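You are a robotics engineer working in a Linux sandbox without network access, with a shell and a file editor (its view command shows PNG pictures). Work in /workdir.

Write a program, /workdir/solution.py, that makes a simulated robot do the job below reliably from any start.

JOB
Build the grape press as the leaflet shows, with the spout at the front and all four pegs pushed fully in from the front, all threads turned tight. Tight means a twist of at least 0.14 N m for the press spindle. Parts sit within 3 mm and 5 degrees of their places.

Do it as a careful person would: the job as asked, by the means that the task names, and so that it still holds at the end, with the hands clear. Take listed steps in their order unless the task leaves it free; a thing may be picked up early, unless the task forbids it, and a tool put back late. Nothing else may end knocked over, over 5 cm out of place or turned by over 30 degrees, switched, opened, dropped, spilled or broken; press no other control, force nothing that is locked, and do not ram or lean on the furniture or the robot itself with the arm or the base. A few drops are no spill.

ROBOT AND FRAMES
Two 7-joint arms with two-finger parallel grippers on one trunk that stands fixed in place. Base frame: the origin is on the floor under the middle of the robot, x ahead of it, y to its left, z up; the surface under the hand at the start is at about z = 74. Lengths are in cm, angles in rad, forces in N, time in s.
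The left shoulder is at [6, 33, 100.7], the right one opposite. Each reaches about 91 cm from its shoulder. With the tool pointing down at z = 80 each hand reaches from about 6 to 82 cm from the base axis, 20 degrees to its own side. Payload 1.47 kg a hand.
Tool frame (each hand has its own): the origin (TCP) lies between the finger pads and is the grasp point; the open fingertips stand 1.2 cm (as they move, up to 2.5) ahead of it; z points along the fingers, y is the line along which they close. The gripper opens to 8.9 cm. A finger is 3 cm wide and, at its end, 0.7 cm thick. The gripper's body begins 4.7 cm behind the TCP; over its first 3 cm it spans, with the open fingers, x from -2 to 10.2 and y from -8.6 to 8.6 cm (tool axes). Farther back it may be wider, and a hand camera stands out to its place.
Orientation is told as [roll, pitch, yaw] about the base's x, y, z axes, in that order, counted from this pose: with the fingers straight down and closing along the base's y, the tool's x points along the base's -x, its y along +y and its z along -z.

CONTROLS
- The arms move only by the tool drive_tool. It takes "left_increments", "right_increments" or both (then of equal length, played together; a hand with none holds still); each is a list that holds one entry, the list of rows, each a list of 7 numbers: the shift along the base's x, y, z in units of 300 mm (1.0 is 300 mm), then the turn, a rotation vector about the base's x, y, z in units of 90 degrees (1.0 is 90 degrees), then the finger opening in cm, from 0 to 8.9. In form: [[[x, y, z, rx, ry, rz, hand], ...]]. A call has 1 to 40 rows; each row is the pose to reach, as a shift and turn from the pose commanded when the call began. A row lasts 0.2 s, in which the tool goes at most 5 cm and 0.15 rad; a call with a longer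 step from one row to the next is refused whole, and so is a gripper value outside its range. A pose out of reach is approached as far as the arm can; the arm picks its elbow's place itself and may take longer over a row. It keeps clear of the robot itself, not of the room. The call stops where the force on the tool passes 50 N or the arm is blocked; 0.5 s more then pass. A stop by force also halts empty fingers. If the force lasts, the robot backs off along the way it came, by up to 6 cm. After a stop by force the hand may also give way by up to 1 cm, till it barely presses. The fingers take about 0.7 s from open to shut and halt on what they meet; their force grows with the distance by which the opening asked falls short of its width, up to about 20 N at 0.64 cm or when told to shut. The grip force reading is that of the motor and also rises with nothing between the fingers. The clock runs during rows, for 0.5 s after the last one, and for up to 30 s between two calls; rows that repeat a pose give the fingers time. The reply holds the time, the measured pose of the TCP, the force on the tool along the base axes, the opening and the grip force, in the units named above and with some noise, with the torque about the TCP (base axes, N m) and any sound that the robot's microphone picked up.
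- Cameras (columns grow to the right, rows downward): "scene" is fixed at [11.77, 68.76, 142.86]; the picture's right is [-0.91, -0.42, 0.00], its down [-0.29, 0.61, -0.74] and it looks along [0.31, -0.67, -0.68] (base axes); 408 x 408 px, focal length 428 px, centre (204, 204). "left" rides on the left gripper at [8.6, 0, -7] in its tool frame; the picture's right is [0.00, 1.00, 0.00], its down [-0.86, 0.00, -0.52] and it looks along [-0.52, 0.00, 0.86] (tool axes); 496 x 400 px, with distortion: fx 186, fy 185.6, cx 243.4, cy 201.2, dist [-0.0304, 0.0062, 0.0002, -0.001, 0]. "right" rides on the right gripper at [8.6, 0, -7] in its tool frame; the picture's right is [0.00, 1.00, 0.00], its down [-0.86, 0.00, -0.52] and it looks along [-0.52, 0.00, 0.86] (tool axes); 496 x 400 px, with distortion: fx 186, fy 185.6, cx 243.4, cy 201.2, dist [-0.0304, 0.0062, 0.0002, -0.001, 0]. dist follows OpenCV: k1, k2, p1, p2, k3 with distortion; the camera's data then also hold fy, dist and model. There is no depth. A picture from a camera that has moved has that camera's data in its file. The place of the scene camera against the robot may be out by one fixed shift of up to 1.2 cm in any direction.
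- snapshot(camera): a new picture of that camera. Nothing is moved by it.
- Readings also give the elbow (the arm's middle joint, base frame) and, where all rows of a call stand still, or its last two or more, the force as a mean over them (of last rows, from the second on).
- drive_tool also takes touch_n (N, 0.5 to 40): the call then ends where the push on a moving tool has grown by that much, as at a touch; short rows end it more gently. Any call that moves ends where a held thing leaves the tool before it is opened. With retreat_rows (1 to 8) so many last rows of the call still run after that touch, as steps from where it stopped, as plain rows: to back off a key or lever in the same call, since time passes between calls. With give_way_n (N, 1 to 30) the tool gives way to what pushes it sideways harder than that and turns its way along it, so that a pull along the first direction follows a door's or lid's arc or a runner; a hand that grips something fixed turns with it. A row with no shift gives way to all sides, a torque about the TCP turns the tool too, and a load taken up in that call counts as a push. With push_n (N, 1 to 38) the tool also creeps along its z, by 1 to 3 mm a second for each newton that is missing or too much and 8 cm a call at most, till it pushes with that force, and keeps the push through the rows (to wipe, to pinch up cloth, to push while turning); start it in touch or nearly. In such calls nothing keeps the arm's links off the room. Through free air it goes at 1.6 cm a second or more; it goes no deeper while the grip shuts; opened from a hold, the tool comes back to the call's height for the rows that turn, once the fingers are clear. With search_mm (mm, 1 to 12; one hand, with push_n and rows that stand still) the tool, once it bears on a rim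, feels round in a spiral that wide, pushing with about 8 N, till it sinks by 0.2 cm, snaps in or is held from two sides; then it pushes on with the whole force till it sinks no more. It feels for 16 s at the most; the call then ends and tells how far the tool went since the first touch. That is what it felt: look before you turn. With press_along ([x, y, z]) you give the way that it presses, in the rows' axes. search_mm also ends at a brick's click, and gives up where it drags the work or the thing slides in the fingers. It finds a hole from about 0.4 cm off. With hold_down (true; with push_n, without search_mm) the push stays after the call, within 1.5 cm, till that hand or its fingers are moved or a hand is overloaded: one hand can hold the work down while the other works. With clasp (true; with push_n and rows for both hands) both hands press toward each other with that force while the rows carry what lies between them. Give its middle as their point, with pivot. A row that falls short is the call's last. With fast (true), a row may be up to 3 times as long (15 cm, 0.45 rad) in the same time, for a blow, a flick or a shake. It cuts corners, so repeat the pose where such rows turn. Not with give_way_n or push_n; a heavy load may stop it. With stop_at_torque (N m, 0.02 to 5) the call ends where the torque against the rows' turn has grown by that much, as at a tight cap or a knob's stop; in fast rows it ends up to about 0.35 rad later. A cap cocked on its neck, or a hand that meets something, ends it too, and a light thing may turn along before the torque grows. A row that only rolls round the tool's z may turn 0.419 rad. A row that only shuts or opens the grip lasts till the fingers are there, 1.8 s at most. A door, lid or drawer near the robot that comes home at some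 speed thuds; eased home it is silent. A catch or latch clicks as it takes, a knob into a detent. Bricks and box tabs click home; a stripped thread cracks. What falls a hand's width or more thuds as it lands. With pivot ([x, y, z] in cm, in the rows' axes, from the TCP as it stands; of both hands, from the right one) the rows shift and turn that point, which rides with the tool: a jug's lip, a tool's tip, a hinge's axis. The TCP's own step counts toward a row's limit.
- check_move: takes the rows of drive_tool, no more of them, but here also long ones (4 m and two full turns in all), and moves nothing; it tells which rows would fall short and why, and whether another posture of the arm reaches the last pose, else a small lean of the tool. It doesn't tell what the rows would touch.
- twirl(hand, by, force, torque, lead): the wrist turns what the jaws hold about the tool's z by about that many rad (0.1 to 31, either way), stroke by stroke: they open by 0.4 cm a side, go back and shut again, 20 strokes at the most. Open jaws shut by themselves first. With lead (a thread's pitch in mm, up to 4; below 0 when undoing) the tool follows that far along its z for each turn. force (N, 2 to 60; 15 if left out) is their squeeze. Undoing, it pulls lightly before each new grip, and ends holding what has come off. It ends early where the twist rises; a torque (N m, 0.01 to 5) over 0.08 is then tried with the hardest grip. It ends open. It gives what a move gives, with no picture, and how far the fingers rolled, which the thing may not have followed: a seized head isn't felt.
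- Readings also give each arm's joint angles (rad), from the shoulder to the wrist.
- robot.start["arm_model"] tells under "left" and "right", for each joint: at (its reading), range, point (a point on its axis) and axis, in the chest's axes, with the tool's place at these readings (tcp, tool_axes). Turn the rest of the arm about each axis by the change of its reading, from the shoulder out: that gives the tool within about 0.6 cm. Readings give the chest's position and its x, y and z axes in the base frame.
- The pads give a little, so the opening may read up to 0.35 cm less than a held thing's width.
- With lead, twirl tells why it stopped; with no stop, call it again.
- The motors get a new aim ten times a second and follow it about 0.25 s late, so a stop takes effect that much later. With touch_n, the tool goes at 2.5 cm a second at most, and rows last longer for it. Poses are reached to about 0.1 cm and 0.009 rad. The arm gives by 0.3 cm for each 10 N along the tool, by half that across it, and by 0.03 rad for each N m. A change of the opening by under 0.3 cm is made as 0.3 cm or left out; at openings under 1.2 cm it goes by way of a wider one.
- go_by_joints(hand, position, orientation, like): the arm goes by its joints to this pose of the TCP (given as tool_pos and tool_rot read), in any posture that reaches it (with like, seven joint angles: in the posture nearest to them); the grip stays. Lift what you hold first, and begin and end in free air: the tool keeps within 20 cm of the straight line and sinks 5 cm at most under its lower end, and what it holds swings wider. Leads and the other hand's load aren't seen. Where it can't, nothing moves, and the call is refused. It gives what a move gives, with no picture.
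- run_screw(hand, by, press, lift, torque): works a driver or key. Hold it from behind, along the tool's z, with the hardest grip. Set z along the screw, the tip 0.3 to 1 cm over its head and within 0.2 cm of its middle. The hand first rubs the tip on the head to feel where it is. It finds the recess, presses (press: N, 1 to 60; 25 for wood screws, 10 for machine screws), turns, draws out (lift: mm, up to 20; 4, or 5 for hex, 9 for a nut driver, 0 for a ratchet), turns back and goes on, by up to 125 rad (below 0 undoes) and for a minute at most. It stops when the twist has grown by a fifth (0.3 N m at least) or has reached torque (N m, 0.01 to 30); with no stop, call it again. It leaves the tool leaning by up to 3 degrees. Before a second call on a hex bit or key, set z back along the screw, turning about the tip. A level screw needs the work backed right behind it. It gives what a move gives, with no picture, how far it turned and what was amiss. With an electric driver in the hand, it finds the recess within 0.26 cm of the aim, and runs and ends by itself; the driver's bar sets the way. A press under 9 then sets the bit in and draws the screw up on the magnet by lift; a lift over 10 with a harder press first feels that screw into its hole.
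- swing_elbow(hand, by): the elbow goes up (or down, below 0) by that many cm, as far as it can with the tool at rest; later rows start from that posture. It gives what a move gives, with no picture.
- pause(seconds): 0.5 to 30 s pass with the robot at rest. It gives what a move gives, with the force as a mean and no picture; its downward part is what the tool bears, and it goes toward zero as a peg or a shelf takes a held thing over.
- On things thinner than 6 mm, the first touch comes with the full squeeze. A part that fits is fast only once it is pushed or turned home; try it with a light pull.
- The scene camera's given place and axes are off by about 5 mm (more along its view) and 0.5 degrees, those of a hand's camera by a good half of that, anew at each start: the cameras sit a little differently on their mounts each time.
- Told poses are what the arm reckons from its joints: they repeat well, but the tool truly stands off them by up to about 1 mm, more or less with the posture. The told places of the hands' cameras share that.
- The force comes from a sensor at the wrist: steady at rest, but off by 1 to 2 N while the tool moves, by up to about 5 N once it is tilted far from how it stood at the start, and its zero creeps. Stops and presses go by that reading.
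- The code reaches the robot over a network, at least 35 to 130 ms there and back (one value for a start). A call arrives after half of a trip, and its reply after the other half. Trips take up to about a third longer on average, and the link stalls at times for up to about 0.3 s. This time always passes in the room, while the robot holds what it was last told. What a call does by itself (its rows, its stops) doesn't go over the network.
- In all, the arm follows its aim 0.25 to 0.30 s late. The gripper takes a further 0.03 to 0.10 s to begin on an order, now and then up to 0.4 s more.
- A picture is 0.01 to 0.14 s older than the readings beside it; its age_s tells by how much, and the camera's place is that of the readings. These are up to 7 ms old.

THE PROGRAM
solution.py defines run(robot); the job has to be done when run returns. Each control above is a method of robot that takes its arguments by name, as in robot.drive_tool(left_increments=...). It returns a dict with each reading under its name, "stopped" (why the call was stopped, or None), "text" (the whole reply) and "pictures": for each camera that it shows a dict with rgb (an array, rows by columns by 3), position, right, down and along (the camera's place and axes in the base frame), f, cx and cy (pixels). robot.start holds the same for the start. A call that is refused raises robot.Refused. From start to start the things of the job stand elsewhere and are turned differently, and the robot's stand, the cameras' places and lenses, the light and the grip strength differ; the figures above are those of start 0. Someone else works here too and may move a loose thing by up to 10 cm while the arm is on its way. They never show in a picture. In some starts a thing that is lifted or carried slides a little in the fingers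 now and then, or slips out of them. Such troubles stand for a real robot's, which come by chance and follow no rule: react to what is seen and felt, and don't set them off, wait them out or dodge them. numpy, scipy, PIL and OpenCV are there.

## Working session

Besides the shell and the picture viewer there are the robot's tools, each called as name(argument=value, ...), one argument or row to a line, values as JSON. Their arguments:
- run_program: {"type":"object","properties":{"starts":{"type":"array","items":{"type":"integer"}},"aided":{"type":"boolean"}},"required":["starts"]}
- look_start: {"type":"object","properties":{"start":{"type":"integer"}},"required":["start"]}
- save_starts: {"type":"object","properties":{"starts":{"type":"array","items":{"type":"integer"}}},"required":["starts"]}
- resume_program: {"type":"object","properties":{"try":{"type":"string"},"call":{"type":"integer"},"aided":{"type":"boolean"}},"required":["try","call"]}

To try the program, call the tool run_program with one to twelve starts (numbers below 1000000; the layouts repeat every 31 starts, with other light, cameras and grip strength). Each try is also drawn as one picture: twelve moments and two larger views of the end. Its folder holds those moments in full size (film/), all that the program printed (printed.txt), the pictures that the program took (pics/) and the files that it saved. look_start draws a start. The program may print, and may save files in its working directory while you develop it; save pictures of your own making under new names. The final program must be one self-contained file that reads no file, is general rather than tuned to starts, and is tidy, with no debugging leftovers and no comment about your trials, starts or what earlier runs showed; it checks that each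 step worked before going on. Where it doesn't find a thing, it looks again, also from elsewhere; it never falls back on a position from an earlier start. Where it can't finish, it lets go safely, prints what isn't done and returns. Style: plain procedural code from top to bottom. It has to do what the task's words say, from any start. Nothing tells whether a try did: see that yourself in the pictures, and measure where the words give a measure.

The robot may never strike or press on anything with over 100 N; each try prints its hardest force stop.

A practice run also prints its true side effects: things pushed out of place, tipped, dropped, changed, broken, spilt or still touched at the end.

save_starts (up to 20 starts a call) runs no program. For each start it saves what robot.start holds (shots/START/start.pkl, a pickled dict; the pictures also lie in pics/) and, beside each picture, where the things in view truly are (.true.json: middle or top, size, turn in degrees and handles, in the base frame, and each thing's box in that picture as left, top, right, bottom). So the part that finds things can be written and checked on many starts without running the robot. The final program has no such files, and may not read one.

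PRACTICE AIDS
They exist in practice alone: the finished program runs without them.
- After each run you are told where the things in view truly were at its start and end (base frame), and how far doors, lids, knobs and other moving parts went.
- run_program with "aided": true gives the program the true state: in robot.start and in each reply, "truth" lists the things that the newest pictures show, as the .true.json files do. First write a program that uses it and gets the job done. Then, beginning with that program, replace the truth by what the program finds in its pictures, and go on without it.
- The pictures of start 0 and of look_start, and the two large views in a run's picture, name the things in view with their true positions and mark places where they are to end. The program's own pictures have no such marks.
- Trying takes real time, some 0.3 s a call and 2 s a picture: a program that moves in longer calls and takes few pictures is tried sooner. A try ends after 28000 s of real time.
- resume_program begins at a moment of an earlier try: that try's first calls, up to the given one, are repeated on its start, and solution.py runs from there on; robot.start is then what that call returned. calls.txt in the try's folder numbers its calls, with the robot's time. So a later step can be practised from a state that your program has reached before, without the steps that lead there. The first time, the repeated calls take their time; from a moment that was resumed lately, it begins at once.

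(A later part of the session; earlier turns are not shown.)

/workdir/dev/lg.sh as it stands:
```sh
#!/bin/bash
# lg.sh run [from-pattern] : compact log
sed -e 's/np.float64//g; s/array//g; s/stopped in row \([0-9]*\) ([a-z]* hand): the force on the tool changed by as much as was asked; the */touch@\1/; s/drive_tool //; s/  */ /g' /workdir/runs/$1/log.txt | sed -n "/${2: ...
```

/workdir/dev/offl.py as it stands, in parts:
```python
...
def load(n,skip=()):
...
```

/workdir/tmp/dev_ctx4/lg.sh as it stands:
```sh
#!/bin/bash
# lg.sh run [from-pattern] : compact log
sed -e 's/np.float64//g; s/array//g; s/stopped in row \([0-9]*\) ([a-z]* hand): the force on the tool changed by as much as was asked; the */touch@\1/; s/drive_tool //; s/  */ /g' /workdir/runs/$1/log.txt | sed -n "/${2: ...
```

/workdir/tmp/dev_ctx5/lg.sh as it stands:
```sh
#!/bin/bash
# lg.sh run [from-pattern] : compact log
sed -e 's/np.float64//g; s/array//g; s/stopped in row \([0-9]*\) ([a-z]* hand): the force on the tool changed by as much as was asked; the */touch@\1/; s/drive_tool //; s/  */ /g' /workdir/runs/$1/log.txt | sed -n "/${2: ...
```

```bash
cd /workdir; cat > dev/track.py <<'E'
import pickle,glob,sys,numpy as np
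for r in sys.argv[1:]:
    print(r)
    for f in sorted(glob.glob(f'/workdir/runs/{r}/d*.pkl')):
        d=pickle.load(open(f,'rb'));tr=[t for v in d.get('views',[]) for t in v[3] or []]
        pg=sorted({(t['centre'][1],t['centre'][0]) for t in tr if t['name']=='walnut peg' and abs(t['centre'][2]-94.1)<.5})
        bm={(*t['centre'],t['yaw']) for t in tr if t['name']=='press beam' and t['centre'][2]>93}
        sp={(t['centre'][2],t['yaw']) for t in tr if t['name']=='press spindle' and t['centre'][2]>93}
        if pg: print('  ',f.split('/')[-1][:-4],'t',d['reply']['t'],'pegs(y,x)',pg,'beam',bm,sp)
E
python3 dev/track.py 025_start4 025_start5 025_start2 025_start9 025_start1| cut -c1-170
```

```text
025_start4
   d053_hover_peg t 702.2 pegs(y,x) [(13.5, 41.2)] beam {(50.0, 3.0, 94.3, -90.0)} set()
   d054_fit_beam t 746.5 pegs(y,x) [(13.6, 49.5)] beam {(50.0, 3.0, 94.3, -90.0)} set()
   d055_fit_peg t 753.4 pegs(y,x) [(13.6, 49.5)] beam {(50.0, 3.0, 94.3, -90.0)} set()
   d056_grip_peg t 758.5 pegs(y,x) [(13.6, 49.5)] beam {(50.0, 3.0, 94.3, -90.0)} set()
   d057_lift_peg t 760.0 pegs(y,x) [(13.6, 49.5)] beam {(50.0, 3.0, 94.3, -90.0)} set()
   d058_hover_peg t 766.6 pegs(y,x) [(-7.4, 41.1), (13.6, 49.5)] beam {(50.0, 3.0, 94.3, -90.0)} set()
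   d059_fit_beam t 818.2 pegs(y,x) [(-7.4, 49.5), (13.6, 49.5)] beam {(50.1, 3.1, 94.3, -90.0)} set()
   d060_fit_spindle t 838.3 pegs(y,x) [(-7.4, 49.5), (13.6, 49.5)] beam {(50.1, 3.1, 94.3, -90.0)} set()
   d061_grip_spindle t 844.8 pegs(y,x) [(-7.4, 49.5), (13.6, 49.5)] beam {(50.1, 3.1, 94.3, -90.0)} set()
   d062_lift_spindle t 846.5 pegs(y,x) [(-7.4, 49.5), (13.6, 49.5)] beam {(50.1, 3.1, 94.3, -90.0)} set()
   d063_hover_spindle t 861.2 pegs(y,x) [(-7.4, 49.5), (13.6, 49.5)] beam {(50.1, 3.1, 94.3, -90.0)} {(103.7, 90.0)}
   d064_fit_spindle t 877.6 pegs(y,x) [(-7.5, 49.0), (13.5, 49.0)] beam {(50.0, 3.0, 94.3, -90.0)} {(99.1, 90.0)}
   d065_fit_spindle t 880.9 pegs(y,x) [(-7.5, 49.0), (13.5, 49.0)] beam {(50.0, 3.0, 94.3, -90.0)} {(99.1, 90.0)}
   d066_fit_spindle t 893.5 pegs(y,x) [(-7.5, 49.0), (13.5, 49.1)] beam {(50.0, 3.0, 94.3, -90.0)} {(98.8, -90.0)}
   d067_fit_spindle t 907.4 pegs(y,x) [(-7.5, 49.0), (13.5, 49.1)] beam {(50.0, 3.0, 94.3, -90.0)} {(98.4, 90.0)}
   d068_fit_spindle t 921.0 pegs(y,x) [(-7.5, 49.0), (13.5, 49.0)] beam {(50.0, 3.0, 94.3, -90.0)} {(98.1, -90.0)}
   d069_fit_spindle t 935.1 pegs(y,x) [(-7.5, 49.0), (13.5, 49.1)] beam {(50.0, 3.0, 94.3, -90.0)} {(97.7, 90.0)}
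   d070_fit_spindle t 949.0 pegs(y,x) [(-7.5, 49.0), (13.5, 49.1)] beam {(50.0, 3.0, 94.3, -90.0)} {(97.4, -91.0)}
   d071_fit_spindle t 963.8 pegs(y,x) [(-7.5, 49.0), (13.5, 49.0)] beam {(50.1, 3.0, 94.3, -90.0)} {(97.0, 89.0)}
   d072_fit_spindle t 977.4 pegs(y,x) [(-7.5, 49.0), (13.5, 49.0)] beam {(50.1, 3.0, 94.3, -90.0)} {(96.7, -91.0)}
025_start5
   d053_hover_peg t 718.5 pegs(y,x) [(13.5, 41.3)] beam {(50.0, 2.9, 94.3, 90.0)} set()
   d054_fit_beam t 755.5 pegs(y,x) [(13.6, 49.5)] beam {(50.0, 3.0, 94.3, 90.0)} set()
   d055_fit_peg t 764.1 pegs(y,x) [(13.6, 49.5)] beam {(50.0, 3.0, 94.3, 90.0)} set()
   d056_grip_peg t 769.2 pegs(y,x) [(13.6, 49.5)] beam {(50.0, 3.0, 94.3, 90.0)} set()
   d057_lift_peg t 770.8 pegs(y,x) [(13.6, 49.5)] beam {(50.0, 3.0, 94.3, 90.0)} set()
   d058_hover_peg t 775.6 pegs(y,x) [(-7.4, 41.1), (13.6, 49.5)] beam {(50.0, 3.0, 94.3, 90.0)} set()
   d059_fit_beam t 826.1 pegs(y,x) [(-7.4, 49.5), (13.6, 49.5)] beam {(50.1, 3.1, 94.3, 90.0)} set()
   d060_fit_spindle t 834.4 pegs(y,x) [(-7.4, 49.5), (13.6, 49.5)] beam {(50.1, 3.1, 94.3, 90.0)} set()
   d061_grip_spindle t 839.8 pegs(y,x) [(-7.4, 49.5), (13.6, 49.5)] beam {(50.1, 3.1, 94.3, 90.0)} set()
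   d062_lift_spindle t 841.6 pegs(y,x) [(-7.4, 49.5), (13.6, 49.5)] beam {(50.1, 3.1, 94.3, 90.0)} set()
   d063_hover_spindle t 847.2 pegs(y,x) [(-7.4, 49.5), (13.6, 49.5)] beam {(50.1, 3.1, 94.3, 90.0)} {(103.8, 60.0)}
   d064_fit_spindle t 862.6 pegs(y,x) [(-7.5, 49.5), (13.5, 49.5)] beam {(50.1, 3.0, 94.3, 90.0)} {(99.2, 60.0)}
   d065_fit_spindle t 869.2 pegs(y,x) [(-7.5, 49.5), (13.5, 49.5)] beam {(50.1, 3.0, 94.3, 90.0)} {(99.2, 60.0)}
   d066_fit_spindle t 882.7 pegs(y,x) [(-7.5, 49.5), (13.6, 49.5)] beam {(50.1, 3.0, 94.3, 90.0)} {(98.8, -120.0)}
   d067_fit_spindle t 897.3 pegs(y,x) [(-7.5, 49.5), (13.6, 49.5)] beam {(50.1, 3.0, 94.3, 90.0)} {(98.4, 60.0)}
   d068_fit_spindle t 911.8 pegs(y,x) [(-7.5, 49.5), (13.6, 49.5)] beam {(50.1, 3.0, 94.3, 90.0)} {(98.1, -120.0)}
   d069_fit_spindle t 926.1 pegs(y,x) [(-7.5, 49.5), (13.6, 49.5)] beam {(50.1, 3.0, 94.3, 90.0)} {(97.7, 60.0)}
   d070_fit_spindle t 940.7 pegs(y,x) [(-7.5, 49.5), (13.6, 49.5)] beam {(50.1, 3.0, 94.3, 90.0)} {(97.4, -121.0)}
   d071_fit_spindle t 955.2 pegs(y,x) [(-7.5, 49.5), (13.6, 49.5)] beam {(50.1, 3.0, 94.3, 90.0)} {(97.1, 60.0)}
   d072_fit_spindle t 969.8 pegs(y,x) [(-7.5, 49.4), (13.6, 49.5)] beam {(50.1, 3.0, 94.3, 90.0)} {(96.7, -120.0)}
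   d073_fit_spindle t 988.6 pegs(y,x) [(-7.5, 49.4), (13.5, 49.2)] beam {(50.0, 3.0, 94.3, 90.0)} {(96.4, 60.0)}
   d074_fit_spindle t 1029.9 pegs(y,x) [(-7.5, 49.3), (13.5, 49.2)] beam {(50.0, 3.0, 94.3, 90.0)} {(96.3, 59.0)}
025_start2
   d056_hover_peg t 829.0 pegs(y,x) [(-1.6, 36.5)] beam {(45.0, -12.0, 94.3, -90.0)} set()
   d057_fit_beam t 867.6 pegs(y,x) [(-1.4, 44.5)] beam {(45.0, -12.0, 94.3, -90.0)} set()
   d058_fit_peg t 879.7 pegs(y,x) [(-1.4, 44.5)] beam {(45.0, -12.0, 94.3, -90.0)} set()
   d059_grip_peg t 884.8 pegs(y,x) [(-1.4, 44.5)] beam {(45.0, -12.0, 94.3, -90.0)} set()
   d060_lift_peg t 886.5 pegs(y,x) [(-1.4, 44.5)] beam {(45.0, -12.0, 94.3, -90.0)} set()
   d061_hover_peg t 893.2 pegs(y,x) [(-22.5, 36.4), (-1.4, 44.5)] beam {(45.0, -12.0, 94.3, -90.0)} set()
   d062_fit_beam t 932.4 pegs(y,x) [(-22.5, 44.5), (-1.4, 44.5)] beam {(45.1, -12.0, 94.3, -90.0)} set()
   d063_fit_spindle t 950.5 pegs(y,x) [(-22.5, 44.5), (-1.4, 44.5)] beam {(45.1, -12.0, 94.3, -90.0)} set()
   d064_grip_spindle t 955.2 pegs(y,x) [(-22.5, 44.5), (-1.4, 44.5)] beam {(45.1, -12.0, 94.3, -90.0)} set()
   d065_lift_spindle t 956.9 pegs(y,x) [(-22.5, 44.5), (-1.4, 44.5)] beam {(45.1, -12.0, 94.3, -90.0)} set()
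   d066_hover_spindle t 963.0 pegs(y,x) [(-22.5, 44.5), (-1.4, 44.5)] beam {(45.1, -12.0, 94.3, -90.0)} {(103.7, 30.0)}
   d067_fit_spindle t 977.9 pegs(y,x) [(-22.4, 44.5), (-1.4, 44.5)] beam {(45.1, -12.0, 94.3, -90.0)} {(99.1, 29.0)}
   d068_fit_spindle t 990.8 pegs(y,x) [(-22.4, 44.5), (-1.4, 44.5)] beam {(45.1, -12.0, 94.3, -90.0)} {(99.1, 29.0)}
   d069_fit_spindle t 1003.5 pegs(y,x) [(-22.4, 44.5), (-1.4, 44.5)] beam {(45.1, -11.9, 94.3, -90.0)} {(98.8, -136.0)}
   d070_fit_spindle t 1017.3 pegs(y,x) [(-22.4, 44.5), (-1.4, 44.5)] beam {(45.1, -11.9, 94.3, -90.0)} {(98.5, 45.0)}
   d071_fit_spindle t 1031.0 pegs(y,x) [(-22.5, 44.4), (-1.4, 44.5)] beam {(45.1, -12.0, 94.3, -90.0)} {(98.1, -136.0)}
   d072_fit_spindle t 1044.9 pegs(y,x) [(-22.5, 44.5), (-1.4, 44.5)] beam {(45.1, -12.0, 94.3, -90.0)} {(97.8, 45.0)}
   d073_fit_spindle t 1058.7 pegs(y,x) [(-22.5, 44.5), (-1.4, 44.5)] beam {(45.1, -12.0, 94.3, -90.0)} {(97.4, -136.0)}
   d074_fit_spindle t 1072.3 pegs(y,x) [(-22.5, 44.4), (-1.4, 44.5)] beam {(45.1, -12.0, 94.3, -90.0)} {(97.1, 44.0)}
   d075_fit_spindle t 1086.0 pegs(y,x) [(-22.5, 44.4), (-1.4, 44.5)] beam {(45.1, -12.0, 94.3, -90.0)} {(96.7, -135.0)}
   d076_fit_spindle t 1099.7 pegs(y,x) [(-22.4, 44.4), (-1.4, 44.5)] beam {(45.1, -12.0, 94.3, -90.0)} {(96.4, 45.0)}
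025_start9
   d048_hover_peg t 601.5 pegs(y,x) [(3.4, 41.2)] beam {(50.0, -7.1, 94.3, -90.0)} set()
   d049_fit_beam t 644.4 pegs(y,x) [(3.6, 49.5)] beam {(50.0, -7.0, 94.3, -90.0)} set()
   d050_fit_peg t 652.9 pegs(y,x) [(3.6, 49.5)] beam {(50.0, -7.0, 94.3, -90.0)} set()
   d051_grip_peg t 657.9 pegs(y,x) [(3.6, 49.5)] beam {(50.0, -7.0, 94.3, -90.0)} set()
   d052_lift_peg t 659.6 pegs(y,x) [(3.6, 49.5)] beam {(50.0, -7.0, 94.3, -90.0)} set()
   d053_hover_peg t 666.9 pegs(y,x) [(-17.5, 41.2), (3.6, 49.5)] beam {(50.0, -7.0, 94.3, -90.0)} set()
   d054_fit_beam t 698.6 pegs(y,x) [(-17.6, 49.5), (3.5, 49.5)] beam {(50.1, -7.0, 94.3, -90.0)} set()
   d055_fit_spindle t 715.9 pegs(y,x) [(-17.6, 49.5), (3.5, 49.5)] beam {(50.1, -7.0, 94.3, -90.0)} set()
   d056_grip_spindle t 720.7 pegs(y,x) [(-17.6, 49.5), (3.5, 49.5)] beam {(50.1, -7.0, 94.3, -90.0)} set()
   d057_lift_spindle t 722.1 pegs(y,x) [(-17.6, 49.5), (3.5, 49.5)] beam {(50.1, -7.0, 94.3, -90.0)} set()
   d058_hover_spindle t 729.6 pegs(y,x) [(-17.6, 49.5), (3.5, 49.5)] beam {(50.1, -7.0, 94.3, -90.0)} {(103.7, 60.0)}
   d059_fit_spindle t 746.0 pegs(y,x) [(-17.6, 49.5), (3.5, 49.5)] beam {(50.1, -7.0, 94.3, -90.0)} {(99.1, 60.0)}
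   d060_fit_spindle t 760.4 pegs(y,x) [(-17.6, 49.5), (3.5, 49.5)] beam {(50.1, -7.0, 94.3, -90.0)} {(99.1, 60.0)}
   d061_fit_spindle t 774.1 pegs(y,x) [(-17.5, 49.5), (3.5, 49.5)] beam {(50.1, -7.0, 94.3, -90.0)} {(98.8, -120.0)}
   d062_fit_spindle t 788.2 pegs(y,x) [(-17.5, 49.5), (3.6, 49.5)] beam {(50.1, -7.0, 94.3, -90.0)} {(98.4, 60.0)}
   d063_fit_spindle t 801.6 pegs(y,x) [(-17.5, 49.4), (3.6, 49.5)] beam {(50.1, -7.0, 94.3, -90.0)} {(98.1, -120.0)}
   d064_fit_spindle t 815.3 pegs(y,x) [(-17.5, 49.4), (3.6, 49.5)] beam {(50.1, -7.0, 94.3, -90.0)} {(97.7, 60.0)}
   d065_fit_spindle t 829.3 pegs(y,x) [(-17.5, 49.4), (3.6, 49.5)] beam {(50.1, -7.0, 94.3, -90.0)} {(97.4, -120.0)}
   d066_fit_spindle t 843.0 pegs(y,x) [(-17.5, 49.4), (3.6, 49.5)] beam {(50.1, -7.0, 94.3, -90.0)} {(97.0, 59.0)}
   d067_fit_spindle t 856.4 pegs(y,x) [(-17.6, 49.5), (3.5, 49.5)] beam {(50.1, -7.0, 94.3, -90.0)} {(96.7, -121.0)}
   d068_fit_spindle t 878.6 pegs(y,x) [(-17.6, 49.3), (3.5, 49.5)] beam {(50.0, -7.0, 94.3, -90.0)} {(96.3, 60.0)}
   d069_fit_spindle t 916.3 pegs(y,x) [(-17.6, 49.3), (3.5, 49.4)] beam {(50.0, -7.0, 94.3, -90.0)} {(96.3, 60.0)}
025_start1
   d053_hover_peg t 709.5 pegs(y,x) [(8.4, 36.3)] beam {(45.0, -2.0, 94.3, -90.0)} set()
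   d054_fit_beam t 754.7 pegs(y,x) [(8.6, 44.5)] beam {(45.0, -2.0, 94.3, -90.0)} set()
   d055_fit_peg t 761.9 pegs(y,x) [(8.6, 44.5)] beam {(45.0, -2.0, 94.3, -90.0)} set()
   d056_grip_peg t 767.2 pegs(y,x) [(8.6, 44.5)] beam {(45.0, -2.0, 94.3, -90.0)} set()
   d057_lift_peg t 769.1 pegs(y,x) [(8.6, 44.5)] beam {(45.0, -2.0, 94.3, -90.0)} set()
   d058_hover_peg t 776.2 pegs(y,x) [(-12.4, 36.1), (8.6, 44.5)] beam {(45.0, -2.0, 94.3, -90.0)} set()
   d059_fit_beam t 819.6 pegs(y,x) [(-12.5, 44.5), (8.6, 44.5)] beam {(45.1, -1.9, 94.3, -90.0)} set()
   d060_fit_spindle t 829.2 pegs(y,x) [(-12.5, 44.5), (8.6, 44.5)] beam {(45.1, -1.9, 94.3, -90.0)} set()
   d061_grip_spindle t 834.7 pegs(y,x) [(-12.5, 44.5), (8.6, 44.5)] beam {(45.1, -1.9, 94.3, -90.0)} set()
   d062_lift_spindle t 836.5 pegs(y,x) [(-12.5, 44.5), (8.6, 44.5)] beam {(45.1, -1.9, 94.3, -90.0)} set()
   d063_hover_spindle t 842.8 pegs(y,x) [(-12.5, 44.5), (8.6, 44.5)] beam {(45.1, -1.9, 94.3, -90.0)} {(103.7, 61.0)}
   d064_fit_spindle t 858.2 pegs(y,x) [(-12.6, 44.4), (8.4, 44.3)] beam {(45.0, -2.0, 94.3, -90.0)} {(99.1, 60.0)}
   d065_fit_spindle t 864.8 pegs(y,x) [(-12.6, 44.4), (8.4, 44.3)] beam {(45.0, -2.0, 94.3, -90.0)} {(99.1, 60.0)}
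   d066_fit_spindle t 877.6 pegs(y,x) [(-12.5, 44.4), (8.5, 44.3)] beam {(45.0, -2.0, 94.3, -90.0)} {(98.8, -120.0)}
   d067_fit_spindle t 891.6 pegs(y,x) [(-12.5, 44.4), (8.5, 44.3)] beam {(45.0, -2.0, 94.3, -90.0)} {(98.4, 60.0)}
   d068_fit_spindle t 906.8 pegs(y,x) [(-12.5, 44.5), (8.5, 44.3)] beam {(45.0, -2.0, 94.3, -90.0)} {(98.1, -120.0)}
   d069_fit_spindle t 920.8 pegs(y,x) [(-12.5, 44.5), (8.5, 44.3)] beam {(45.0, -2.0, 94.3, -90.0)} {(97.7, 60.0)}
   d070_fit_spindle t 935.1 pegs(y,x) [(-12.5, 44.4), (8.5, 44.3)] beam {(45.0, -2.0, 94.3, -90.0)} {(97.4, -120.0)}
   d071_fit_spindle t 949.6 pegs(y,x) [(-12.5, 44.4), (8.5, 44.4)] beam {(45.1, -2.0, 94.3, -90.0)} {(97.0, 60.0)}
   d072_fit_spindle t 963.9 pegs(y,x) [(-12.5, 44.4), (8.5, 44.4)] beam {(45.1, -2.0, 94.3, -90.0)} {(96.7, -121.0)}
   d073_fit_spindle t 984.4 pegs(y,x) [(-12.5, 44.3), (8.5, 44.2)] beam {(45.0, -2.0, 94.3, -90.0)} {(96.4, 60.0)}
   d074_fit_spindle t 1012.4 pegs(y,x) [(-12.5, 44.3), (8.5, 44.2)] beam {(45.0, -2.0, 94.3, -90.0)} {(96.3, 60.0)}
   d075_fit_spindle t 1040.2 pegs(y,x) [(-12.5, 44.3), (8.5, 44.1)] beam {(45.0, -2.0, 94.3, -90.0)} {(96.3, 60.0)}
   d076_fit_spindle t 1064.5 pegs(y,x) [(-12.6, 44.3), (8.5, 44.1)] beam {(45.0, -2.0, 94.3, -90.0)} {(96.3, 60.0)}
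```

```bash
cd /workdir; for s in 1 2 5 6 9; do echo == $s; dev/lg.sh 025_start$s "PLAN pan" 170 | grep -E "home|limit|twist|torque|FORGET|PUT|STOCK|False|REFUS|FAILED|ASIDE" | grep -v -E "twist.*J7 -?[0-9.]+$.*XX" | head -32 | awk '{if($3=="twist"){printf "%s|%s ", $6,$8}else print}' ; done | cut -c1-260
```

```text
== 1
 492 c308 REFUSED go_by_joints it found no way there; nothing moved
 550 c336 home True ['|', 0.03, 0.04]
 576 c355 REFUSED go_by_joints it found no way there; nothing moved
 579 c358 REFUSED go_by_joints it found no way there; nothing moved
 626 c382 ~ {'touch_n': 35} stopped in row 12 (right hand): the force on the tool passed its limit at 51 N (the readin [] F [[-4.2, -0.3, 0.1]]
 630 c383 home True ['|', -0.07, -0.13]
 745 c449 ~ {'touch_n': 35} stopped in row 6 (right hand): the force on the tool passed its limit at 52 N (the reading [] F [[-6.7, -1.8, 0.1]]
 755 c456 home True ['|', 0.13, -0.09]
 806 c486 ~ {'touch_n': 28} stopped in row 9 (right hand): the force on the tool passed its limit at 53 N (the reading [] F [[-9.7, -1.4, 1.4]]
 820 c494 home True ['|', 0.08, 0.08]
0.02]|103.72 0.02]|103.41 0.03]|102.92 0.02]|102.53 0.02]|102.16 0.03]|101.77 0.02]|101.53  972 c586 ~ {'push_n': 4, 'stop_at_torque': 0.1} stopped in row 16 (right hand): the torque grew by the amount asked; the commanded pose is [] F [[-0.7, -0.3, 0.3]]
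0.24]|101.07  992 c596 ~ {'push_n': 4, 'stop_at_torque': 0.1} stopped in row 2 (right hand): the torque grew by the amount asked; the commanded pose is [] F [[-1.0, -0.4, -0.4]]
 996 c598 ~ {'stop_at_torque': 0.08000000000000006} stopped in row 4 (right hand): the torque grew by the amount asked; the commanded pose is [] F [[-1.0, 0.0, -0.5]]
 998 c599 ~ {'stop_at_torque': 0.23000000000000007} stopped in row 3 (right hand): the torque grew by the amount asked; the commanded pose is [] F [[-0.8, -0.2, -0.4]]
 999 c600 ~ {'stop_at_torque': 0.22000000000000006} stopped in row 3 (right hand): the torque grew by the amount asked; the commanded pose is [] F [[-0.8, -0.2, -0.3]]
1000 c601 ~ {'stop_at_torque': 0.21000000000000008} stopped in row 4 (right hand): the torque grew by the amount asked; the commanded pose is [] F [[-0.9, -0.1, -0.6]]
1002 c602 ~ {'stop_at_torque': 0.21000000000000008} stopped in row 3 (right hand): the torque grew by the amount asked; the commanded pose is [] F [[-0.9, 0.0, -0.5]]
1003 c603 ~ {'stop_at_torque': 0.20000000000000007} stopped in row 3 (right hand): the torque grew by the amount asked; the commanded pose is [] F [[-0.8, 0.0, -0.5]]
1004 c604 ~ {'stop_at_torque': 0.19000000000000006} stopped in row 3 (right hand): the torque grew by the amount asked; the commanded pose is [] F [[-0.7, 0.2, -0.5]]
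1005 c605 ~ {'stop_at_torque': 0.20000000000000007} stopped in row 3 (right hand): the torque grew by the amount asked; the commanded pose is [] F [[-0.9, 0.0, -0.4]]
1006 c606 ~ {'stop_at_torque': 0.21000000000000008} stopped in row 3 (right hand): the torque grew by the amount asked; the commanded pose is [] F [[-0.8, -0.3, -0.4]]
1007 c607 ~ {'stop_at_torque': 0.22000000000000006} stopped in row 3 (right hand): the torque grew by the amount asked; the commanded pose is [] F [[-0.7, -0.2, -0.6]]
0.03]|101.02 1019 c615 ~ {'push_n': 4, 'stop_at_torque': 0.1} stopped in row 2 (right hand): the torque grew by the amount asked; the commanded pose is [] F [[-0.8, 0.0, -0.2]]
== 2
 204 c134 pick pan False w 2.08
 300 c209 STOCK#9 19 11s missing [] beam[41. 18.]0.70 post holder[54. 17.]0.85 peg holder[27. 11.]0.84 basket[ 52. -38.]0.64 leaflet[ 70. -19.]0.57 plate[ 46. -51.]0.73 p
 540 c360 REFUSED go_by_joints it found no way there; nothing moved
 540 c361 REFUSED go_by_joints it found no way there; nothing moved
 540 c362 REFUSED go_by_joints it found no way there; nothing moved
 542 c363 TRAVEL FAILED right [ 1.42 0.53 0.03 2.23 0.68 -0.46 -0.36]
 542 c363 pick post False w 5.24
 547 c365 REFUSED go_by_joints it found no way there; nothing moved
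 547 c366 REFUSED go_by_joints it found no way there; nothing moved
 547 c367 REFUSED go_by_joints it found no way there; nothing moved
 548 c368 TRAVEL FAILED right [ 1.44 0.57 -0.01 2.15 0.69 -0.41 -0.37]
 548 c368 pick post False w 5.24
 590 c394 REFUSED go_by_joints it found no way there; nothing moved
 686 c449 home True ['|', 0.01, 0.07]
 753 c487 home True ['|', -0.02, 0.01]
 852 c546 ~ {'touch_n': 28} stopped in row 11 (right hand): the force on the tool passed its limit at 51 N (the readin [] F [[-9.8, -3.2, 1.9]]
 858 c548 ~ {'touch_n': 35} stopped in row 6 (right hand): the force on the tool passed its limit at 54 N (the reading [] F [[-9.5, -3.3, 2.0]]
 868 c555 home True ['|', -0.08, 0.14, -0.06]
 932 c595 home True ['|', -0.12, -0.1]
0.0]|103.7 0.01]|103.33 0.0]|102.93 -0.04]|102.66 0.0]|102.22 -0.02]|101.92 -0.01]|101.53 1093 c694 ~ {'push_n': 4, 'stop_at_torque': 0.1} stopped in row 16 (right hand): the torque grew by the amount asked; the commanded pose is [] F [[-0.5, -0.1, 0.3]]
-0.17]|101.25 1107 c702 ~ {'push_n': 4, 'stop_at_torque': 0.1} stopped in row 2 (right hand): the torque grew by the amount asked; the commanded pose is [] F [[-0.4, -0.2, 1.2]]
0.27]|101.29 == 5
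 350 c228 sits False [ 6.83 13.9 ]
 433 c281 REFUSED go_by_joints it found no way there; nothing moved
 486 c316 REFUSED go_by_joints it found no way there; nothing moved
 546 c344 home True ['|', -0.06, -0.05]
 622 c387 ~ {'touch_n': 35} stopped in row 12 (right hand): the force on the tool passed its limit at 54 N (the readin [] F [[-2.8, -1.6, 0.9]]
 627 c388 home True ['|', -0.05, -0.12]
 746 c454 ~ {'touch_n': 35} stopped in row 7 (right hand): the force on the tool passed its limit at 51 N (the reading [] F [[-8.2, -3.5, 2.1]]
 756 c461 home True ['|', 0.12, -0.12]
 811 c493 ~ {'touch_n': 28} stopped in row 10 (right hand): the force on the tool passed its limit at 53 N (the readin [] F [[-9.4, -3.1, 2.5]]
 816 c495 ~ {'touch_n': 35} stopped in row 5 (right hand): the force on the tool passed its limit at 53 N (the reading [] F [[-9.7, -2.9, 2.8]]
 826 c502 home True ['|', 0.13, 0.28, 0.11]
0.04]|103.78 0.05]|103.32 0.04]|102.94 0.05]|102.53 0.03]|102.27 0.05]|101.89 0.05]|101.52  977 c594 ~ {'push_n': 4, 'stop_at_torque': 0.1} stopped in row 16 (right hand): the torque grew by the amount asked; the commanded pose is [] F [[0.2, 0.5, 0.1]]
0.25]|101.25  996 c604 ~ {'push_n': 4, 'stop_at_torque': 0.1} stopped in row 2 (right hand): the torque grew by the amount asked; the commanded pose is [] F [[0.3, 0.7, 0.1]]
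1000 c606 ~ {'stop_at_torque': 0.06000000000000004} stopped in row 4 (right hand): the torque grew by the amount asked; the commanded pose is [] F [[0.5, 0.4, -1.1]]
1001 c607 ~ {'stop_at_torque': 0.21000000000000005} stopped in row 3 (right hand): the torque grew by the amount asked; the commanded pose is [] F [[0.5, 0.4, -1.0]]
1002 c608 ~ {'stop_at_torque': 0.20000000000000004} stopped in row 3 (right hand): the torque grew by the amount asked; the commanded pose is [] F [[0.6, 0.5, -1.0]]
1003 c609 ~ {'stop_at_torque': 0.21000000000000005} stopped in row 3 (right hand): the torque grew by the amount asked; the commanded pose is [] F [[0.6, 0.5, -1.0]]
1004 c610 ~ {'stop_at_torque': 0.22000000000000006} stopped in row 3 (right hand): the torque grew by the amount asked; the commanded pose is [] F [[0.4, 0.2, -1.0]]
1006 c611 ~ {'stop_at_torque': 0.18000000000000005} stopped in row 3 (right hand): the torque grew by the amount asked; the commanded pose is [] F [[0.8, 0.5, -0.9]]
1007 c612 ~ {'stop_at_torque': 0.21000000000000005} stopped in row 3 (right hand): the torque grew by the amount asked; the commanded pose is [] F [[0.5, 0.5, -1.0]]
1008 c613 ~ {'stop_at_torque': 0.19000000000000003} stopped in row 3 (right hand): the torque grew by the amount asked; the commanded pose is [] F [[0.6, 0.3, -1.0]]
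1009 c614 ~ {'stop_at_torque': 0.19000000000000003} stopped in row 3 (right hand): the torque grew by the amount asked; the commanded pose is [] F [[0.5, 0.4, -1.1]]
1010 c615 ~ {'stop_at_torque': 0.19000000000000003} stopped in row 3 (right hand): the torque grew by the amount asked; the commanded pose is [] F [[0.5, 0.3, -1.1]]
1011 c616 ~ {'stop_at_torque': 0.19000000000000003} stopped in row 3 (right hand): the torque grew by the amount asked; the commanded pose is [] F [[0.5, 0.4, -1.1]]
== 6
 125 c91 PLAN pan 8s ('post', ([63., 4., 79.]), 'right', (1.5), 'tilt17 dir153 cam[ 0.9 0.4 -0.2]', 'tilt15 dir-20 cam[ 0.9 -0.3 0.3]', 'ASIDE')
 541 c336 home True ['|', -0.03, 0.02]
 592 c366 ~ {'touch_n': 35} stopped in row 11 (right hand): the force on the tool passed its limit at 50 N (the readin [] F [[-3.2, 0.1, 1.8]]
 597 c367 home True ['|', -0.01, -0.07]
 707 c430 ~ {'touch_n': 35} stopped in row 8 (right hand): the force on the tool passed its limit at 52 N (the reading [] F [[-6.7, -2.7, 2.1]]
 717 c437 home True ['|', 0.13, -0.1]
 764 c463 ~ {'touch_n': 28} stopped in row 10 (right hand): the force on the tool passed its limit at 53 N (the readin [] F [[-8.4, -2.3, 3.2]]
 778 c471 home True ['|', 0.06, 0.05]
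-0.01]|103.73 0.01]|103.33 0.02]|102.82 0.02]|102.56 -0.02]|102.16 -0.04]|101.84 -0.02]|101.41  939 c570 ~ {'push_n': 4, 'stop_at_torque': 0.1} stopped in row 16 (right hand): the torque grew by the amount asked; the commanded pose is [] F [[0.5, 0.4, 1.9]]
 946 c572 ~ {'stop_at_torque': 0.08000000000000006} stopped in row 8 (right hand): the torque grew by the amount asked; the commanded pose is [] F [[0.7, 0.2, 0.6]]
0.1]|101.13  959 c580 ~ {'push_n': 4, 'stop_at_torque': 0.1} stopped in row 2 (right hand): the torque grew by the amount asked; the commanded pose is [] F [[0.4, 0.0, 0.8]]
 962 c582 ~ {'stop_at_torque': 0.08000000000000006} stopped in row 4 (right hand): the torque grew by the amount asked; the commanded pose is [] F [[0.6, 0.1, 0.6]]
 964 c583 ~ {'stop_at_torque': 0.22000000000000003} stopped in row 3 (right hand): the torque grew by the amount asked; the commanded pose is [] F [[0.6, 0.2, 0.2]]
 965 c584 ~ {'stop_at_torque': 0.23000000000000004} stopped in row 4 (right hand): the torque grew by the amount asked; the commanded pose is [] F [[0.7, 0.2, 0.3]]
 966 c585 ~ {'stop_at_torque': 0.21000000000000005} stopped in row 3 (right hand): the torque grew by the amount asked; the commanded pose is [] F [[0.7, 0.3, 0.4]]
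 967 c586 ~ {'stop_at_torque': 0.22000000000000003} stopped in row 3 (right hand): the torque grew by the amount asked; the commanded pose is [] F [[0.7, 0.2, 0.4]]
 968 c587 ~ {'stop_at_torque': 0.21000000000000005} stopped in row 3 (right hand): the torque grew by the amount asked; the commanded pose is [] F [[0.7, 0.1, 0.4]]
 970 c588 ~ {'stop_at_torque': 0.20000000000000004} stopped in row 3 (right hand): the torque grew by the amount asked; the commanded pose is [] F [[0.4, 0.1, 0.5]]
 971 c589 ~ {'stop_at_torque': 0.20000000000000004} stopped in row 3 (right hand): the torque grew by the amount asked; the commanded pose is [] F [[0.6, 0.1, 0.5]]
 972 c590 ~ {'stop_at_torque': 0.21000000000000005} stopped in row 3 (right hand): the torque grew by the amount asked; the commanded pose is [] F [[0.7, 0.2, 0.5]]
 973 c591 ~ {'stop_at_torque': 0.20000000000000004} stopped in row 3 (right hand): the torque grew by the amount asked; the commanded pose is [] F [[0.8, 0.1, 0.4]]
 974 c592 ~ {'stop_at_torque': 0.26000000000000006} stopped in row 3 (right hand): the torque grew by the amount asked; the commanded pose is [] F [[0.6, 0.0, 0.5]]
 975 c593 ~ {'stop_at_torque': 0.20000000000000004} stopped in row 3 (right hand): the torque grew by the amount asked; the commanded pose is [] F [[0.5, 0.1, 0.4]]
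 976 c594 ~ {'stop_at_torque': 0.20000000000000004} stopped in row 3 (right hand): the torque grew by the amount asked; the commanded pose is [] F [[0.7, 0.2, 0.6]]
== 9
 444 c295 home True ['|', -0.05, -0.0]
 522 c340 home True ['|', -0.0, 0.02]
 636 c411 ~ {'touch_n': 35} stopped in row 3 (right hand): the force on the tool passed its limit at 54 N (the reading [] F [[-8.5, -2.0, 2.9]]
 644 c418 home True ['|', 0.18, -0.08]
 699 c451 home True ['|', 0.01, 0.02]
-0.02]|103.75 0.03]|103.27 -0.01]|102.89 0.01]|102.51 -0.03]|102.06 0.03]|101.84 -0.02]|101.52  864 c554 ~ {'push_n': 4, 'stop_at_torque': 0.1} stopped in row 16 (right hand): the torque grew by the amount asked; the commanded pose is [] F [[-0.1, 0.8, 0.9]]
 872 c557 ~ {'stop_at_torque': 0.07000000000000005} stopped in row 3 (right hand): the torque grew by the amount asked; the commanded pose is [] F [[-0.2, 0.5, 0.4]]
 874 c558 ~ {'stop_at_torque': 0.20000000000000004} stopped in row 3 (right hand): the torque grew by the amount asked; the commanded pose is [] F [[-0.4, 0.6, 0.3]]
 875 c559 ~ {'stop_at_torque': 0.21000000000000005} stopped in row 4 (right hand): the torque grew by the amount asked; the commanded pose is [] F [[-0.2, 0.4, 0.3]]
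0.01]|101.16  886 c567 ~ {'push_n': 4, 'stop_at_torque': 0.1} stopped in row 2 (right hand): the torque grew by the amount asked; the commanded pose is [] F [[-0.7, 0.4, 0.4]]
 889 c569 ~ {'stop_at_torque': 0.06000000000000006} stopped in row 3 (right hand): the torque grew by the amount asked; the commanded pose is [] F [[-0.3, 0.6, 0.3]]
 890 c570 ~ {'stop_at_torque': 0.19000000000000006} stopped in row 3 (right hand): the torque grew by the amount asked; the commanded pose is [] F [[-0.4, 0.5, 0.0]]
 892 c571 ~ {'stop_at_torque': 0.18000000000000005} stopped in row 3 (right hand): the torque grew by the amount asked; the commanded pose is [] F [[-0.3, 0.8, 0.1]]
 893 c572 ~ {'stop_at_torque': 0.20000000000000004} stopped in row 3 (right hand): the torque grew by the amount asked; the commanded pose is [] F [[-0.1, 0.4, 0.1]]
 894 c573 ~ {'stop_at_torque': 0.17000000000000004} stopped in row 3 (right hand): the torque grew by the amount asked; the commanded pose is [] F [[-0.3, 0.4, 0.2]]
 895 c574 ~ {'stop_at_torque': 0.20000000000000004} stopped in row 3 (right hand): the torque grew by the amount asked; the commanded pose is [] F [[-0.5, 0.4, 0.0]]
 896 c575 ~ {'stop_at_torque': 0.18000000000000005} stopped in row 3 (right hand): the torque grew by the amount asked; the commanded pose is [] F [[-0.4, 0.5, 0.3]]
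 897 c576 ~ {'stop_at_torque': 0.19000000000000006} stopped in row 3 (right hand): the torque grew by the amount asked; the commanded pose is [] F [[-0.5, 0.4, 0.2]]
 898 c577 ~ {'stop_at_torque': 0.19000000000000006} stopped in row 3 (right hand): the torque grew by the amount asked; the commanded pose is [] F [[-0.2, 0.5, 0.5]]
 899 c578 ~ {'stop_at_torque': 0.18000000000000005} stopped in row 3 (right hand): the torque grew by the amount asked; the commanded pose is [] F [[-0.1, 0.6, 0.0]]
 900 c579 ~ {'stop_at_torque': 0.18000000000000005} stopped in row 3 (right hand): the torque grew by the amount asked; the commanded pose is [] F [[-0.1, 0.3, 0.4]]
 901 c580 ~ {'stop_at_torque': 0.17000000000000004} stopped in row 3 (right hand): the torque grew by the amount asked; the commanded pose is [] F [[-0.5, 0.5, 0.0]]
 902 c581 ~ {'stop_at_torque': 0.19000000000000006} stopped in row 3 (right hand): the torque grew by the amount asked; the commanded pose is [] F [[-0.1, 0.5, 0.1]]
 903 c582 ~ {'stop_at_torque': 0.19000000000000006} stopped in row 3 (right hand): the torque grew by the amount asked; the commanded pose is [] F [[-0.2, 0.6, 0.5]]
```

```bash
cd /workdir; for s in 4 1 5 2; do dev/lg.sh 025_start$s "PLAN spindle" 200 | grep -v ASIDE| tail -n +1 | awk '/PLAN spindle/{n=0} n++<10' | tail -10 | grep -E "PLAN|hover|feel|insert|~"; done; sed -n 540,558p runs/025_start4/calls.txt; ls runs/025_start4 | grep -v pkl; ls runs/025_start4/film; ls runs/025_start4/pics | tail -30 | tr '\n' ' '
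```

```text
 818 c517 PLAN spindle 1s ('spindle', ([68., 1., 75.]), 'left', (5.6), 'tilt10 dir-127 cam[-1. -0. 0.1]', 'tilt90 dir8 cam[0. 0. 1.]', '')
 861 c545 INHAND#63 hover [ 0.04 -0.02 -0.15] tilt 1/0
 867 c547 feel -0.11 [0.5, -0.6, 0.2]
 867 c547 insert True off [ 0.08 0.01 -0.11] F [0.5, -0.6, 0.2] w 2.05
 820 c494 PLAN spindle 3s ('spindle', ([ 57., -54., 79.]), 'right', (0.2), 'tilt0 dir146 cam[ 1. -0.2 -0. ]', 'tilt0 dir-52 cam[ 0.5 0.9 -0. ]', '')
 843 c510 INHAND#63 hover [-0.18 0.02 -0.05] tilt 1/0
 848 c512 feel -0.01 [-0.2, 1.2, -0.2]
 848 c512 insert True off [ 0.04 0.08 -0.01] F [-0.2, 1.2, -0.2] w 3.2
 826 c502 PLAN spindle 1s ('spindle', ([ 60., -18., 79.]), 'right', (0.2), 'tilt0 dir174 cam[ 0.7 0.7 -0. ]', 'tilt0 dir68 cam[0.5 0.9 0. ]', '')
 847 c518 INHAND#63 hover [-0.01 -0. -0.12] tilt 0/0
 853 c520 feel -0.12 [0.7, 0.9, -0.5]
 853 c520 insert True off [ 0.03 0.04 -0.12] F [0.7, 0.9, -0.5] w 3.19
 932 c595 PLAN spindle 1s ('spindle', ([54., 42., 79.]), 'left', (0.4), 'tilt0 dir37 cam[ 0. -1. -0.]', 'tilt0 dir-64 cam[-0.9 -0.5 0. ]', '')
 963 c615 INHAND#66 hover [-0.06 0.02 0.01] tilt 0/0
 968 c617 feel -0.00 [0.1, 0.1, 0.2]
 968 c617 insert True off [-0.06 -0.01 -0. ] F [0.1, 0.1, 0.2] w 3.2
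540 855.7 s go_by_joints
541 857.2 s go_by_joints
542 858.8 s go_by_joints
543 860.3 s go_by_joints
544 861.2 s go_by_joints
545 861.3 s snapshot
546 862.7 s drive_tool
547 866.7 s drive_tool
548 868.1 s drive_tool
549 869.8 s drive_tool
550 869.9 s snapshot
551 871.5 s drive_tool
552 873.1 s go_by_joints
553 874.6 s go_by_joints
554 876.1 s go_by_joints
555 877.6 s go_by_joints
556 877.8 s snapshot
557 879.5 s drive_tool
558 880.9 s go_by_joints
calls.txt
film
film.png
log.txt
pics
printed.txt
solution.py
00_0s.png
01_36s.png
02_71s.png
03_96s.png
04_167s.png
05_235s.png
06_326s.png
07_450s.png
08_625s.png
09_734s.png
10_859s.png
11_1001s.png
568_right.json 568_right.png 579_left.json 579_left.png 583_left.json 583_left.png 585_left.json 585_left.png 597_left.json 597_left.png 602_left.json 602_left.png 608_left.json 608_left.png 611_left.json 611_left.png 619_left.json 619_left.png 628_left.json 628_left.png 636_left.json 636_left.png 644_left.json 644_left.png 652_left.json 652_left.png 661_left.json 661_left.png 669_left.json 669_left.png 
```

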